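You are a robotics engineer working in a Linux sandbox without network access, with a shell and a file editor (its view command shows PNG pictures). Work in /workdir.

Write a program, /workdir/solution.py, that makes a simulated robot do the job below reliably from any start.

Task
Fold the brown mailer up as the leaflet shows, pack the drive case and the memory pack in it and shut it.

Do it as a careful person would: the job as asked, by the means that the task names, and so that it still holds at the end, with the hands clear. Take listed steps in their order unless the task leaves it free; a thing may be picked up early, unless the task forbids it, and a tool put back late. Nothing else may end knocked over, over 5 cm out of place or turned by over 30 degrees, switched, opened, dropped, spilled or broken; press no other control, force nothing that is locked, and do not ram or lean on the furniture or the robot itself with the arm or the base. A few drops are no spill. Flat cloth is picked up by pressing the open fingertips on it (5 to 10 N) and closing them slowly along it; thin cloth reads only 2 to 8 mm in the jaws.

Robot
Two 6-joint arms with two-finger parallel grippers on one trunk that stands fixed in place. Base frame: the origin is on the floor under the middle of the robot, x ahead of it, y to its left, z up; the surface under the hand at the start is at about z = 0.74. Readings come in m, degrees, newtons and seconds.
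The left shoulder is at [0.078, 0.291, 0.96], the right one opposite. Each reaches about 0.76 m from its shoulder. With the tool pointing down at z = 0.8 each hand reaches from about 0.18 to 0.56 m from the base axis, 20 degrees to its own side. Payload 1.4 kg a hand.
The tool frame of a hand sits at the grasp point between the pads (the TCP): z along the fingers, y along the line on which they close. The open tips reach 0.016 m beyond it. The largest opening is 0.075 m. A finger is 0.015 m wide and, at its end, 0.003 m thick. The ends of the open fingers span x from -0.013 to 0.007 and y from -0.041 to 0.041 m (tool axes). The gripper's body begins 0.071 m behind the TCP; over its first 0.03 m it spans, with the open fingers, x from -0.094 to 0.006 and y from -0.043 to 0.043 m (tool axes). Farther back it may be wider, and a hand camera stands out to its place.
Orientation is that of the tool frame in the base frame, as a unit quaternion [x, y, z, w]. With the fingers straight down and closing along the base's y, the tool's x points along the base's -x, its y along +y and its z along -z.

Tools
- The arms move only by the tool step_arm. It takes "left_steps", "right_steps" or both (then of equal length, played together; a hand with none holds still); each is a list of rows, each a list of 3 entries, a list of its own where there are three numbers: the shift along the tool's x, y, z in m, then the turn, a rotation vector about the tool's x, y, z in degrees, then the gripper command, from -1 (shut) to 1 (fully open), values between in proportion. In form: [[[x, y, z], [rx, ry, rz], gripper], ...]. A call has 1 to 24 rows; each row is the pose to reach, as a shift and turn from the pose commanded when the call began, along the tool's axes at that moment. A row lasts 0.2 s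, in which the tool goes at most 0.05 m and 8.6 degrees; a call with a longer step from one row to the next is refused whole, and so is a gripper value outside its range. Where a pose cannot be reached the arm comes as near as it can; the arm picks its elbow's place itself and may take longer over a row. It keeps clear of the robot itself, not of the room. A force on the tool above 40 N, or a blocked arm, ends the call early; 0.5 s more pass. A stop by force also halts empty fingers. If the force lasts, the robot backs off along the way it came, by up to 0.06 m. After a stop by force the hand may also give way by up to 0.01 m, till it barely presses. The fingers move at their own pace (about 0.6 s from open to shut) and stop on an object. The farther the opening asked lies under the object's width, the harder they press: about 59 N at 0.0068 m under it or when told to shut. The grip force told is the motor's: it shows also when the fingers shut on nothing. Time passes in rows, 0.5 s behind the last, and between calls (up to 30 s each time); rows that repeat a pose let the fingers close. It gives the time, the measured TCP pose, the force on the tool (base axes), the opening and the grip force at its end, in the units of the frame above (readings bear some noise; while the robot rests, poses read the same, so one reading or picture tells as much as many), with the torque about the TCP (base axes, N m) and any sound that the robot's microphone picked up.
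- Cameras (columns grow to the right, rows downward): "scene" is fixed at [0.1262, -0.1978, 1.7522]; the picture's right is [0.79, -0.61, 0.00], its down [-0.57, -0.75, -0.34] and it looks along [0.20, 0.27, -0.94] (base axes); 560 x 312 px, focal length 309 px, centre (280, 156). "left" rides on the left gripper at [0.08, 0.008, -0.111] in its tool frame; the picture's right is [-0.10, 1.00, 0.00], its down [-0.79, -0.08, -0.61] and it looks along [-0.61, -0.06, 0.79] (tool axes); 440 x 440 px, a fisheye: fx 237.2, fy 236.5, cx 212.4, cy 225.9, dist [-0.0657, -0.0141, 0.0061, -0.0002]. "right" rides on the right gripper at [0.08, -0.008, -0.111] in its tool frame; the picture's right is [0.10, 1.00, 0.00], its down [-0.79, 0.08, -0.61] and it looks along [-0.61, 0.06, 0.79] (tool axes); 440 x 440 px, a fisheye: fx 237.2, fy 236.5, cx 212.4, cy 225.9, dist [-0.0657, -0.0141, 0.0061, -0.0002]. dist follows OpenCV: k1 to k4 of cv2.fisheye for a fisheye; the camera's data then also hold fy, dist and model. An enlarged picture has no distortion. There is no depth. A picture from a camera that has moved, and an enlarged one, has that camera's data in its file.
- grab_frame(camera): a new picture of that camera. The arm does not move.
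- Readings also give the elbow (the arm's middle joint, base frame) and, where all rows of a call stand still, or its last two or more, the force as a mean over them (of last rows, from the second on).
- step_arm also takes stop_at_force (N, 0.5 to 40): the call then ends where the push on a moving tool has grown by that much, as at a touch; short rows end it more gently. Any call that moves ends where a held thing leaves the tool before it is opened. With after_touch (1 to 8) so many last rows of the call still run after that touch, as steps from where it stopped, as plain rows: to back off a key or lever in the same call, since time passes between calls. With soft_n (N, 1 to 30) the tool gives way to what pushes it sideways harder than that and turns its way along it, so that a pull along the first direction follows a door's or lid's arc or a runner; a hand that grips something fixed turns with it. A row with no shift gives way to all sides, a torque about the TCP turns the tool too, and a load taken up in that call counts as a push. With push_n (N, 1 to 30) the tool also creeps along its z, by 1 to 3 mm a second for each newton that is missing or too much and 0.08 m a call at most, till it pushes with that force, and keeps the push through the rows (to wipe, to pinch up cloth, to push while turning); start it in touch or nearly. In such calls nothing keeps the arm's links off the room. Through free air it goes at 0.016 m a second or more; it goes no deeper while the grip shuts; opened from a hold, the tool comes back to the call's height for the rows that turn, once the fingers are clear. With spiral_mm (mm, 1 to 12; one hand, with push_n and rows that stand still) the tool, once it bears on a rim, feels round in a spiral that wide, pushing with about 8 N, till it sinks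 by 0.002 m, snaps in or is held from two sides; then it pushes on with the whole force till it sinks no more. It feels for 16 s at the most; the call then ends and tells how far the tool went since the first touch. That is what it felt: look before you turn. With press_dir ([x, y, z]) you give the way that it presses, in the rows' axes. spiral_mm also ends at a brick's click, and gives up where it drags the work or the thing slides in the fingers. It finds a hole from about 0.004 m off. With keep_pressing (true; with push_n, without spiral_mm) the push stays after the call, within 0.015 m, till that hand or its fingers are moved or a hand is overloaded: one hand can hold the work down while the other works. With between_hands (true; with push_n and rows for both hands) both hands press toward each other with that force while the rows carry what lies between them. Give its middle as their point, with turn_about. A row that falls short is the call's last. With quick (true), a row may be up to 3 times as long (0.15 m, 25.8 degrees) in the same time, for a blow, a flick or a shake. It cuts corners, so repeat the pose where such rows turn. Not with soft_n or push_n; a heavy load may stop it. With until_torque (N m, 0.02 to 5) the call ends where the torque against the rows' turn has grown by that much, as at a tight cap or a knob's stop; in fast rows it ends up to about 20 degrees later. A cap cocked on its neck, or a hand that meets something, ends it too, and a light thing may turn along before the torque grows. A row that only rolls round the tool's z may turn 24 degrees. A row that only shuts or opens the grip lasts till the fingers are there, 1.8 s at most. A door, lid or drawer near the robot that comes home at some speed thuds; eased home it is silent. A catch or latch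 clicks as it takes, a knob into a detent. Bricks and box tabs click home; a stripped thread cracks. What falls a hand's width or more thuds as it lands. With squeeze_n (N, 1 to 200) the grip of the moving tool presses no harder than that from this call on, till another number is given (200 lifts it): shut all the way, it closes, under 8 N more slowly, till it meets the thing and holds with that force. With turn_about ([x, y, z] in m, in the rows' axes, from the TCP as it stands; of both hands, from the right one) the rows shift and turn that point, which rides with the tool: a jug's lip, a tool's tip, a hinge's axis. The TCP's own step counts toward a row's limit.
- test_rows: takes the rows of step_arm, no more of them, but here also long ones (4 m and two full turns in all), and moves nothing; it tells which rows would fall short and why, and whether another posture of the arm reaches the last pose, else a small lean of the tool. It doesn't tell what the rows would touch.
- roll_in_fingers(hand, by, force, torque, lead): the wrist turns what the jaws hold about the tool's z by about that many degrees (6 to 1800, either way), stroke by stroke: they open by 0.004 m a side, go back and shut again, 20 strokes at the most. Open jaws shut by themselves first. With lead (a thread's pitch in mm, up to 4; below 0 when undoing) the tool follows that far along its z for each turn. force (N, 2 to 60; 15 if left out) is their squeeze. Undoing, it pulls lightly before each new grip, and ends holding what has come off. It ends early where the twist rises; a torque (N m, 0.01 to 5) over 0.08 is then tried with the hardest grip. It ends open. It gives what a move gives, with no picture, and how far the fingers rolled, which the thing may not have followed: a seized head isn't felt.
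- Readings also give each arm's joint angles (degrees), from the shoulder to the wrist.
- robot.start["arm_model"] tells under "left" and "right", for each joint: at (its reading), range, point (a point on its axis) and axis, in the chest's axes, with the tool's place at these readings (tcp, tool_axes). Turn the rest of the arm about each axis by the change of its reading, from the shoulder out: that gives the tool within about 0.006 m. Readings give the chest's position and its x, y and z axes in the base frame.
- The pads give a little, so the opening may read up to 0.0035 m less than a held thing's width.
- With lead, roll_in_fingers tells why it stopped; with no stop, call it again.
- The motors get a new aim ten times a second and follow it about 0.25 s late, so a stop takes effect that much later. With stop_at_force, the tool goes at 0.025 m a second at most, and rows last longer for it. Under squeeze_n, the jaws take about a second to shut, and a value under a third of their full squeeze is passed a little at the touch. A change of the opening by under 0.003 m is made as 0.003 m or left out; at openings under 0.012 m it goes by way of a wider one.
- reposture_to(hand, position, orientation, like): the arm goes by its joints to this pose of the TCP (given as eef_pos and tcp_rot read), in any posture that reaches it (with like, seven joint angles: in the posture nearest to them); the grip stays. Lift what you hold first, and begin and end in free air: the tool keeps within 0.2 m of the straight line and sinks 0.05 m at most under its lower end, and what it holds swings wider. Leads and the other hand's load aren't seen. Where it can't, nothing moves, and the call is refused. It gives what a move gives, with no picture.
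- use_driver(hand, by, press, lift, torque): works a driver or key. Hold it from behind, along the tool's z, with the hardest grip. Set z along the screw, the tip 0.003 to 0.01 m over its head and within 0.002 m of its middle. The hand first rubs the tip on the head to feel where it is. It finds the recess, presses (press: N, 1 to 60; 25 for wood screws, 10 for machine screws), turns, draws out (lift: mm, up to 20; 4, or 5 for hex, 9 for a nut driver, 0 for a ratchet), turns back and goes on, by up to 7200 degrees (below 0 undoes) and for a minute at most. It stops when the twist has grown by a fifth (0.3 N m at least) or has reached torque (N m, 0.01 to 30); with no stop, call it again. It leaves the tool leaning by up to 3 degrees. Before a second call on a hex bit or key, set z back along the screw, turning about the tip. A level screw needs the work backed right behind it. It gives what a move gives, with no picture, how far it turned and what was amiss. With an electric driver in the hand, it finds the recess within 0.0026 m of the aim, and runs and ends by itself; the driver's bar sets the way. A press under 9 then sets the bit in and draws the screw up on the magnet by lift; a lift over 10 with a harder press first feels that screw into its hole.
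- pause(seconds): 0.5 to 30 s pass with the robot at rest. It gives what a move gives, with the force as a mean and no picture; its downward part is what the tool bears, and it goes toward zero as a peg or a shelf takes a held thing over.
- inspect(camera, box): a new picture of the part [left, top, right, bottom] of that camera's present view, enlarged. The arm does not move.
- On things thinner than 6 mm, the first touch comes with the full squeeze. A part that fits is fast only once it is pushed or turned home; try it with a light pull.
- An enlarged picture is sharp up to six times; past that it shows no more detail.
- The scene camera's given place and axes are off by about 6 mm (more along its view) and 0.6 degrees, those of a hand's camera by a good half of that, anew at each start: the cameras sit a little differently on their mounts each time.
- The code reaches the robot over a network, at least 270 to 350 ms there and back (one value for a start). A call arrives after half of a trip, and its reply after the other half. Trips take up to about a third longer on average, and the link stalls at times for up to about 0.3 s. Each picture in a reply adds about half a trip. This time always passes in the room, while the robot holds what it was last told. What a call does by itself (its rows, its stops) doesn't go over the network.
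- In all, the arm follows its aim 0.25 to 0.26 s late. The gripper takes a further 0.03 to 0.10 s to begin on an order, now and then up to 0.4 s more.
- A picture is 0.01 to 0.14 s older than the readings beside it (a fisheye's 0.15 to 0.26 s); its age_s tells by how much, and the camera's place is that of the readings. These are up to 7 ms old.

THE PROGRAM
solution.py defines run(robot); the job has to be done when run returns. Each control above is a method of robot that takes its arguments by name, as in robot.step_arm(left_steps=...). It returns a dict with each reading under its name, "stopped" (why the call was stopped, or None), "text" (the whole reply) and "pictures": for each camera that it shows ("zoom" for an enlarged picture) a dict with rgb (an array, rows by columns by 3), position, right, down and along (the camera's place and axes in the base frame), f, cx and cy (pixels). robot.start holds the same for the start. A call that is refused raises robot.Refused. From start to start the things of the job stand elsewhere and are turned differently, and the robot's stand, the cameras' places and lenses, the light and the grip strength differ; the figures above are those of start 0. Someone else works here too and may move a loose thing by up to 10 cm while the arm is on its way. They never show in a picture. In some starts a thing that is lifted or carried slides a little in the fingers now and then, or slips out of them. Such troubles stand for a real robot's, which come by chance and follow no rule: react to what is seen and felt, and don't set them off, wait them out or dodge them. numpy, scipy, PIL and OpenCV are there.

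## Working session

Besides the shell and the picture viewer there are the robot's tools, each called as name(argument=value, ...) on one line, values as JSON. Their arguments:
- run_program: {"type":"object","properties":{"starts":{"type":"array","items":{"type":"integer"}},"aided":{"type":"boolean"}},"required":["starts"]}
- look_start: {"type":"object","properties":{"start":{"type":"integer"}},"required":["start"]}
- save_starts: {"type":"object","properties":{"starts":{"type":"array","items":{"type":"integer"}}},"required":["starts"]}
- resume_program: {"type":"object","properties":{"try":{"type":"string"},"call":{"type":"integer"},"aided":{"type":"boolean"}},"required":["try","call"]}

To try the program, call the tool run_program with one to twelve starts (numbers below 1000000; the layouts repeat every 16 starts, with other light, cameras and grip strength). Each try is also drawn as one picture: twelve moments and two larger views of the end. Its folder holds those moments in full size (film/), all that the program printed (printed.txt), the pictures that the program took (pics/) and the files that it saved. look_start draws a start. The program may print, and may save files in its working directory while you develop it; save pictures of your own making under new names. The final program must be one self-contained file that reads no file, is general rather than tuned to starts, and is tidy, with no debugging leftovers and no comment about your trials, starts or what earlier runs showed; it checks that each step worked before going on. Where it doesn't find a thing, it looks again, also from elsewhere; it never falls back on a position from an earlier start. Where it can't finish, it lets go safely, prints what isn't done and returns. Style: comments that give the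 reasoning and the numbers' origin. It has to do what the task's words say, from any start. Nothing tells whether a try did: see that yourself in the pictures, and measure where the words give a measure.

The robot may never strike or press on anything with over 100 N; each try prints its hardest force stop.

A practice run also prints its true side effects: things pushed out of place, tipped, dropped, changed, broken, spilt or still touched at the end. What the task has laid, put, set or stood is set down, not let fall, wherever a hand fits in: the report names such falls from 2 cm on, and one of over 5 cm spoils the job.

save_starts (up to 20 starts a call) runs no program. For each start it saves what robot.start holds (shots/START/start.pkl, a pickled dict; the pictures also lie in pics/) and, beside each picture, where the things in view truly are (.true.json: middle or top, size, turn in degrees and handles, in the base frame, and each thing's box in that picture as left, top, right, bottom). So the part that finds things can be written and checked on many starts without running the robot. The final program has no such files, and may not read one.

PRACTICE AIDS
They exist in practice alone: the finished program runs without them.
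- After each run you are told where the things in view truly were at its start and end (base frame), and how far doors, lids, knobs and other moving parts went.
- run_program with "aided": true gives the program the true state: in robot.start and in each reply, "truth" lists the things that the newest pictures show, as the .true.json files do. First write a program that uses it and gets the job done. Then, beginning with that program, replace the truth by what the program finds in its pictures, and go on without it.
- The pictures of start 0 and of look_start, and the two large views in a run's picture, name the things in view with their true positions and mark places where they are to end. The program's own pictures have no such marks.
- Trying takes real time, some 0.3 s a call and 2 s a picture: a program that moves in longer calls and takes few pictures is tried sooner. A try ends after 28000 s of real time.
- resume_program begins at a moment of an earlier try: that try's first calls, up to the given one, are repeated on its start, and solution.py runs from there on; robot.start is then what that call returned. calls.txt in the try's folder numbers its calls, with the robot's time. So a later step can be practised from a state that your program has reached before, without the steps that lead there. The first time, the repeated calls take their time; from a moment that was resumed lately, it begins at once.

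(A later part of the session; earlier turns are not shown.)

run_program(starts=[0,2,7,8], aided=true)

```text
start 0: the program ran to its end; ended at 71 s after 35 calls; force stops 0; side effects: none; picture: runs/074_start0/film.png
truly, at the start (base frame, m): brown mailer middle [0.354, 0.054, 0.741], turned -101.0 degrees; drive case middle [0.408, 0.379, 0.748], turned 37.0 degrees; brown mailer inside top [0.358, 0.053, 0.743], turned -101.0 degrees; memory pack middle [0.419, -0.237, 0.748], turned 175.0 degrees; brown mailer left front ear middle [0.295, 0.182, 0.741], turned to -0.0 degrees (shut 90.0, open 0.0); brown mailer left outer wall middle [0.378, 0.175, 0.741], turned to -0.0 degrees (shut 90.0, open 0.0); brown mailer front wall middle [0.271, 0.07, 0.741], turned to 0.0 degrees (shut 90.0, open 0.0); brown mailer left wall top middle [0.385, 0.209, 0.741], turned to 0.0 degrees (shut 90.0, open 0.0); brown mailer left inner wall middle [0.391, 0.241, 0.741], turned to 0.0 degrees (shut 90.0, open 0.0); brown mailer left back ear middle [0.458, 0.149, 0.741], turned to 0.0 degrees (shut 90.0, open 0.0); brown mailer back wall middle [0.437, 0.037, 0.741], turned to -0.0 degrees (shut 90.0, open 0.0); brown mailer right front ear middle [0.25, -0.041, 0.741], turned to -0.0 degrees (shut 90.0, open 0.0); brown mailer right outer wall middle [0.33, -0.068, 0.741], turned to -0.0 degrees (shut 90.0, open 0.0); brown mailer left lid wing middle [0.539, 0.123, 0.741], turned to 0.0 degrees (shut 90.0, open 0.0); brown mailer right wall top middle [0.323, -0.101, 0.741], turned to 0.0 degrees (shut 90.0, open 0.0); brown mailer right back ear middle [0.413, -0.074, 0.741], turned to 0.0 degrees (shut 90.0, open 0.0)
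truly, at the end (base frame, m): brown mailer middle [0.354, 0.054, 0.741], turned -101.0 degrees; drive case middle [0.408, 0.379, 0.748], turned 37.0 degrees; brown mailer inside top [0.358, 0.053, 0.743], turned -101.0 degrees; memory pack middle [0.419, -0.237, 0.748], turned 175.0 degrees; brown mailer left inner wall middle [0.391, 0.241, 0.741], turned to 0.0 degrees (shut 90.0, open 0.0); brown mailer left wall top middle [0.385, 0.209, 0.741], turned to 0.0 degrees (shut 90.0, open 0.0); brown mailer left outer wall middle [0.378, 0.175, 0.741], turned to -0.0 degrees (shut 90.0, open 0.0); brown mailer left back ear middle [0.458, 0.149, 0.741], turned to 0.0 degrees (shut 90.0, open 0.0); brown mailer left front ear middle [0.295, 0.182, 0.741], turned to -0.0 degrees (shut 90.0, open 0.0); brown mailer left lid wing middle [0.539, 0.123, 0.741], turned to 0.0 degrees (shut 90.0, open 0.0); brown mailer back wall middle [0.437, 0.037, 0.741], turned to -0.0 degrees (shut 90.0, open 0.0); brown mailer front wall middle [0.271, 0.07, 0.741], turned to 0.0 degrees (shut 90.0, open 0.0); brown mailer lid middle [0.518, 0.021, 0.741], turned to -0.0 degrees (shut 90.0, open 0.0); brown mailer tuck flap middle [0.596, 0.006, 0.741], turned to -0.0 degrees (shut 90.0, open 0.0); brown mailer right back ear middle [0.413, -0.074, 0.741], turned to 0.0 degrees (shut 90.0, open 0.0); brown mailer right outer wall middle [0.33, -0.068, 0.741], turned to -0.0 degrees (shut 90.0, open 0.0)
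truly, parts that move: brown mailer left front ear turns from 90 (shut) to 0 (open) degrees: -0 at the start, -0 to -0 on the way, -0 at the end; brown mailer left outer wall turns from 90 (shut) to 0 (open) degrees: -0 at the start, -0 to -0 on the way, -0 at the end; brown mailer front wall turns from 90 (shut) to 0 (open) degrees: 0 at the start, 0 to 0 on the way, 0 at the end; brown mailer left wall top turns from 90 (shut) to 0 (open) degrees: 0 at the start, 0 to 0 on the way, 0 at the end; brown mailer left inner wall turns from 90 (shut) to 0 (open) degrees: 0 at the start, 0 to 0 on the way, 0 at the end; brown mailer left back ear turns from 90 (shut) to 0 (open) degrees: 0 at the start, 0 to 0 on the way, 0 at the end; brown mailer back wall turns from 90 (shut) to 0 (open) degrees: -0 at the start, -0 to -0 on the way, -0 at the end; brown mailer right front ear turns from 90 (shut) to 0 (open) degrees: -0 at the start, -0 to -0 on the way, -0 at the end
l 224 l 288 l 321 skip left 20 100
l 236 l 283 l 295 r 289 r 309 r 323 skip right 20 100
r 262 r 270 r 294 calibration [353.5  50.2 -11.6] [0.6 0.7 0.7 0.6 0.9 0.4] 2.6
scene 366 [  3.1  -1.4 -12.2   0.1   0.1  -0.2]
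G [-0.5 -3.4 -0.5]
search memory pack [ 421.3 -243.3   -4. ] 0.52
      way left 9 -inf [-70 150 220]
search memory pack [ 417. -253.   -3.] 0.58
      way right 9 -inf [ -70 -150  220]
FAILED the right hand does not reach [ 420. -300. 1006.] ['search', 'go']

start 2: the program ran to its end; ended at 68 s after 37 calls; force stops 0; side effects: none; picture: runs/074_start2/film.png
truly, at the start (base frame, m): brown mailer middle [0.499, -0.13, 0.741], turned 33.0 degrees; drive case middle [0.515, 0.312, 0.748], turned -113.0 degrees; brown mailer inside top [0.497, -0.127, 0.743], turned 33.0 degrees; memory pack middle [0.518, -0.355, 0.748], turned -94.0 degrees; brown mailer left inner wall middle [0.34, -0.235, 0.741], turned to 0.0 degrees (shut 90.0, open 0.0); brown mailer left wall top middle [0.367, -0.217, 0.741], turned to 0.0 degrees (shut 90.0, open 0.0); brown mailer left front ear middle [0.45, -0.262, 0.741], turned to -0.0 degrees (shut 90.0, open 0.0); brown mailer left outer wall middle [0.396, -0.198, 0.741], turned to -0.0 degrees (shut 90.0, open 0.0); brown mailer tuck flap middle [0.363, 0.076, 0.741], turned to -0.0 degrees (shut 90.0, open 0.0)
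truly, at the end (base frame, m): brown mailer middle [0.499, -0.13, 0.741], turned 33.0 degrees; drive case middle [0.515, 0.312, 0.748], turned -113.0 degrees; brown mailer inside top [0.497, -0.127, 0.743], turned 33.0 degrees; memory pack middle [0.518, -0.355, 0.748], turned -94.0 degrees; brown mailer tuck flap middle [0.363, 0.076, 0.741], turned to -0.0 degrees (shut 90.0, open 0.0); brown mailer right lid wing middle [0.494, 0.068, 0.741], turned to 0.0 degrees (shut 90.0, open 0.0); brown mailer lid middle [0.407, 0.01, 0.741], turned to -0.0 degrees (shut 90.0, open 0.0); brown mailer right back ear middle [0.548, 0.002, 0.741], turned to 0.0 degrees (shut 90.0, open 0.0); brown mailer left inner wall middle [0.34, -0.235, 0.741], turned to 0.0 degrees (shut 90.0, open 0.0); brown mailer back wall middle [0.452, -0.059, 0.741], turned to -0.0 degrees (shut 90.0, open 0.0); brown mailer left lid wing middle [0.32, -0.048, 0.741], turned to 0.0 degrees (shut 90.0, open 0.0); brown mailer left wall top middle [0.367, -0.217, 0.741], turned to 0.0 degrees (shut 90.0, open 0.0); brown mailer left front ear middle [0.45, -0.262, 0.741], turned to -0.0 degrees (shut 90.0, open 0.0); brown mailer left outer wall middle [0.396, -0.198, 0.741], turned to -0.0 degrees (shut 90.0, open 0.0); brown mailer right wall top middle [0.631, -0.043, 0.741], turned to 0.0 degrees (shut 90.0, open 0.0); brown mailer right outer wall middle [0.603, -0.062, 0.741], turned to -0.0 degrees (shut 90.0, open 0.0)
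truly, parts that move: brown mailer left inner wall turns from 90 (shut) to 0 (open) degrees: 0 at the start, 0 to 0 on the way, 0 at the end; brown mailer left wall top turns from 90 (shut) to 0 (open) degrees: 0 at the start, 0 to 0 on the way, 0 at the end; brown mailer left front ear turns from 90 (shut) to 0 (open) degrees: -0 at the start, -0 to -0 on the way, -0 at the end; brown mailer left outer wall turns from 90 (shut) to 0 (open) degrees: -0 at the start, -0 to -0 on the way, -0 at the end; brown mailer tuck flap turns from 90 (shut) to 0 (open) degrees: -0 at the start, -0 to -0 on the way, -0 at the end; brown mailer left back ear turns from 90 (shut) to 0 (open) degrees: 0 at the start, 0 to 0 on the way, 0 at the end; brown mailer front wall turns from 90 (shut) to 0 (open) degrees: 0 at the start, 0 to 0 on the way, 0 at the end; brown mailer lid turns from 90 (shut) to 0 (open) degrees: -0 at the start, -0 to -0 on the way, -0 at the end
l 147 l 296 l 294 l 276 l 245 l 284 l 288 r 238 r 302 r 293 skip right 20 100
r 240 r 242 r 263 calibration [ 488.5 -126.   123.9] [0.8 1.3 1.1 0.7 1.  0.8] 3.2
scene 358 [-15.1  12.6   3.7  -0.6  -0.8   0.3]
G [-10.5   4.    0.6]
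search memory pack [ 509.5 -357.   -93.8] 0.5
search memory pack [ 501.7 -373.7  -88.3] 0.49
      way right 9 -inf [ -70 -150  220]
FAILED the right hand does not reach [ 420. -300. 1006.] ['search', 'go']

start 7: the program ran to its end; ended at 58 s after 32 calls; force stops 0; side effects: none; picture: runs/074_start7/film.png
truly, at the start (base frame, m): brown mailer middle [0.348, -0.015, 0.741], turned -97.0 degrees; drive case middle [0.354, 0.273, 0.748], turned 0.0 degrees; brown mailer inside top [0.352, -0.015, 0.743], turned -97.0 degrees; memory pack middle [0.382, -0.293, 0.748], turned -162.0 degrees; brown mailer right inner wall middle [0.323, -0.204, 0.741], turned to 0.0 degrees (shut 90.0, open 0.0); brown mailer left inner wall middle [0.373, 0.175, 0.741], turned to 0.0 degrees (shut 90.0, open 0.0); brown mailer right wall top middle [0.328, -0.171, 0.741], turned to 0.0 degrees (shut 90.0, open 0.0); brown mailer left wall top middle [0.369, 0.142, 0.741], turned to 0.0 degrees (shut 90.0, open 0.0); brown mailer right outer wall middle [0.332, -0.138, 0.741], turned to -0.0 degrees (shut 90.0, open 0.0); brown mailer left front ear middle [0.28, 0.109, 0.741], turned to -0.0 degrees (shut 90.0, open 0.0); yellow plug middle [0.532, -0.685, 0.745], turned -90.0 degrees; brown mailer right front ear middle [0.251, -0.117, 0.741], turned to -0.0 degrees (shut 90.0, open 0.0)
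truly, at the end (base frame, m): brown mailer middle [0.348, -0.015, 0.741], turned -97.0 degrees; drive case middle [0.354, 0.273, 0.748], turned 0.0 degrees; brown mailer inside top [0.352, -0.015, 0.743], turned -97.0 degrees; memory pack middle [0.382, -0.293, 0.748], turned -162.0 degrees; brown mailer right inner wall middle [0.323, -0.204, 0.741], turned to 0.0 degrees (shut 90.0, open 0.0); brown mailer right wall top middle [0.328, -0.171, 0.741], turned to 0.0 degrees (shut 90.0, open 0.0); brown mailer left inner wall middle [0.373, 0.175, 0.741], turned to 0.0 degrees (shut 90.0, open 0.0); brown mailer right outer wall middle [0.332, -0.138, 0.741], turned to -0.0 degrees (shut 90.0, open 0.0); brown mailer left wall top middle [0.369, 0.142, 0.741], turned to 0.0 degrees (shut 90.0, open 0.0); brown mailer right front ear middle [0.251, -0.117, 0.741], turned to -0.0 degrees (shut 90.0, open 0.0); brown mailer right back ear middle [0.416, -0.138, 0.741], turned to 0.0 degrees (shut 90.0, open 0.0); brown mailer left front ear middle [0.28, 0.109, 0.741], turned to -0.0 degrees (shut 90.0, open 0.0); brown mailer left outer wall middle [0.364, 0.108, 0.741], turned to -0.0 degrees (shut 90.0, open 0.0); yellow plug middle [0.532, -0.685, 0.745], turned -90.0 degrees; brown mailer right lid wing middle [0.501, -0.14, 0.741], turned to 0.0 degrees (shut 90.0, open 0.0); brown mailer left back ear middle [0.445, 0.087, 0.741], turned to 0.0 degrees (shut 90.0, open 0.0)
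truly, parts that move: brown mailer right inner wall turns from 90 (shut) to 0 (open) degrees: 0 at the start, 0 to 0 on the way, 0 at the end; brown mailer left inner wall turns from 90 (shut) to 0 (open) degrees: 0 at the start, 0 to 0 on the way, 0 at the end; brown mailer right wall top turns from 90 (shut) to 0 (open) degrees: 0 at the start, 0 to 0 on the way, 0 at the end; brown mailer left wall top turns from 90 (shut) to 0 (open) degrees: 0 at the start, 0 to 0 on the way, 0 at the end; brown mailer right outer wall turns from 90 (shut) to 0 (open) degrees: -0 at the start, -0 to -0 on the way, -0 at the end; brown mailer left front ear turns from 90 (shut) to 0 (open) degrees: -0 at the start, -0 to -0 on the way, -0 at the end; brown mailer right front ear turns from 90 (shut) to 0 (open) degrees: -0 at the start, -0 to -0 on the way, -0 at the end; brown mailer right back ear turns from 90 (shut) to 0 (open) degrees: 0 at the start, 0 to 0 on the way, 0 at the end
l 290 l 273 l 331 skip left 20 100
l 260 l 270 l 303 r 226 r 300 r 326 skip right 20 100
r 268 r 233 r 285 calibration [341.3 -18.7  -7.8] [0.5 0.7 0.9 0.8 0.5 0.6] 2.4
scene 368 [ 0.9 -5.4 -2.7  0.5  0.4 -0.6]
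G [-6.9 -3.9 -0.5]
search memory pack [ 376. -298.   18.] 0.6
      way left 9 -inf [-70 150 220]
FAILED the left hand does not reach [ 420.  300. 1006.] ['search', 'go']

start 8: the program ran to its end; ended at 57 s after 32 calls; force stops 0; side effects: none; picture: runs/074_start8/film.png
truly, at the start (base frame, m): brown mailer middle [0.458, -0.07, 0.741], turned -81.0 degrees; drive case middle [0.533, 0.308, 0.748], turned 57.0 degrees; brown mailer inside top [0.462, -0.069, 0.743], turned -81.0 degrees; memory pack middle [0.542, -0.396, 0.748], turned 146.0 degrees; brown mailer right inner wall middle [0.489, -0.258, 0.741], turned to 0.0 degrees (shut 90.0, open 0.0); brown mailer right front ear middle [0.394, -0.195, 0.741], turned to -0.0 degrees (shut 90.0, open 0.0); brown mailer right wall top middle [0.484, -0.226, 0.741], turned to 0.0 degrees (shut 90.0, open 0.0); brown mailer left inner wall middle [0.427, 0.119, 0.741], turned to 0.0 degrees (shut 90.0, open 0.0)
truly, at the end (base frame, m): brown mailer middle [0.458, -0.07, 0.741], turned -81.0 degrees; drive case middle [0.533, 0.308, 0.748], turned 57.0 degrees; brown mailer inside top [0.462, -0.069, 0.743], turned -81.0 degrees; memory pack middle [0.542, -0.396, 0.748], turned 146.0 degrees; brown mailer right front ear middle [0.394, -0.195, 0.741], turned to -0.0 degrees (shut 90.0, open 0.0); brown mailer right inner wall middle [0.489, -0.258, 0.741], turned to 0.0 degrees (shut 90.0, open 0.0); brown mailer right wall top middle [0.484, -0.226, 0.741], turned to 0.0 degrees (shut 90.0, open 0.0); brown mailer right outer wall middle [0.478, -0.192, 0.741], turned to -0.0 degrees (shut 90.0, open 0.0); brown mailer left inner wall middle [0.427, 0.119, 0.741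], turned to 0.0 degrees (shut 90.0, open 0.0); brown mailer front wall middle [0.375, -0.083, 0.741], turned to 0.0 degrees (shut 90.0, open 0.0); brown mailer right back ear middle [0.558, -0.169, 0.741], turned to 0.0 degrees (shut 90.0, open 0.0); brown mailer left wall top middle [0.433, 0.086, 0.741], turned to 0.0 degrees (shut 90.0, open 0.0)
truly, parts that move: brown mailer right inner wall turns from 90 (shut) to 0 (open) degrees: 0 at the start, 0 to 0 on the way, 0 at the end; brown mailer right front ear turns from 90 (shut) to 0 (open) degrees: -0 at the start, -0 to -0 on the way, -0 at the end; brown mailer right wall top turns from 90 (shut) to 0 (open) degrees: 0 at the start, 0 to 0 on the way, 0 at the end; brown mailer left inner wall turns from 90 (shut) to 0 (open) degrees: 0 at the start, 0 to 0 on the way, 0 at the end; brown mailer right outer wall turns from 90 (shut) to 0 (open) degrees: -0 at the start, -0 to -0 on the way, -0 at the end; brown mailer front wall turns from 90 (shut) to 0 (open) degrees: 0 at the start, 0 to 0 on the way, 0 at the end; brown mailer right back ear turns from 90 (shut) to 0 (open) degrees: 0 at the start, 0 to 0 on the way, 0 at the end; brown mailer left wall top turns from 90 (shut) to 0 (open) degrees: 0 at the start, 0 to 0 on the way, 0 at the end
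l 240 l 311 l 304 skip left 20 100
l 247 l 272 l 286 r 241 r 276 r 308 skip right 20 100
r 221 r 275 r 279 calibration [459.5 -75.6   9. ] [0.9 0.5 0.7 0.7 0.8 0.7] 2.0
scene 344 [ 1.8 -6.8 -8.7  0.5  0.8 -0.4]
G [ 1.5 -5.6 -0.3]
search memory pack [ 550. -408.  -36.] 0.54
      way left 9 -inf [-70 150 220]
FAILED the left hand does not reach [ 420.  300. 1006.] ['search', 'go']
```

```bash
cd /workdir && ls && ls dev dev/src && wc -l dev/src/*.py dev/devutil.py
```

```text
__pycache__
dev
pics
runs
shots
solution.py
start0
dev:
a1.py
a2.py
a3.py
bodyB.pkl
build.sh
cal.pkl
cal1.py
cal2.py
cal3.py
cal4.py
cal5.py
clear.py
col.py
devutil.py
dry.py
e1.py
e10.py
e11.py
e12.py
e13.py
e14.py
e15.py
e16.py
e17.py
e18.py
e19.py
e2.py
e20.py
e21.py
e22.py
e23.py
e24.py
e25.py
e26.py
e27.py
e28.py
e29.py
e3.py
e30.py
e31.py
e32.py
e33.py
e34.py
e35.py
e36.py
e37.py
e38.py
e39.py
e4.py
e40.py
e5.py
e6.py
e7.py
e8.py
e9.py
edges.py
edges2.py
fit0.py
geo.py
it0.py
last.sh
lib0.py
mont.py
off.py
outl.py
p1.py
p10.py
p11.py
p12.py
p13.py
p14.py
p15.py
p2.py
p3.py
p4.py
p5.py
p6.py
p7.py
p8.py
p9.py
pr.sh
rect1.py
rect2.py
src
src_old
sv1.py
tip0.py
tip1.py
x1.py

dev/src:
10_geom.py
20_arm.py
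30_view.py
40_mailer.py
44_survey.py
46_fit.py
50_rig.py
55_free.py
60_calib.py
70_work.py
72_walls.py
74_sides.py
77_pack.py
78_lid.py
80_run.py
   139 dev/src/10_geom.py
   152 dev/src/20_arm.py
   102 dev/src/30_view.py
   199 dev/src/40_mailer.py
   117 dev/src/44_survey.py
   106 dev/src/46_fit.py
   154 dev/src/50_rig.py
   117 dev/src/55_free.py
   102 dev/src/60_calib.py
   117 dev/src/70_work.py
   247 dev/src/72_walls.py
   173 dev/src/74_sides.py
   170 dev/src/77_pack.py
   208 dev/src/78_lid.py
    13 dev/src/80_run.py
    92 dev/devutil.py
  2208 total
```

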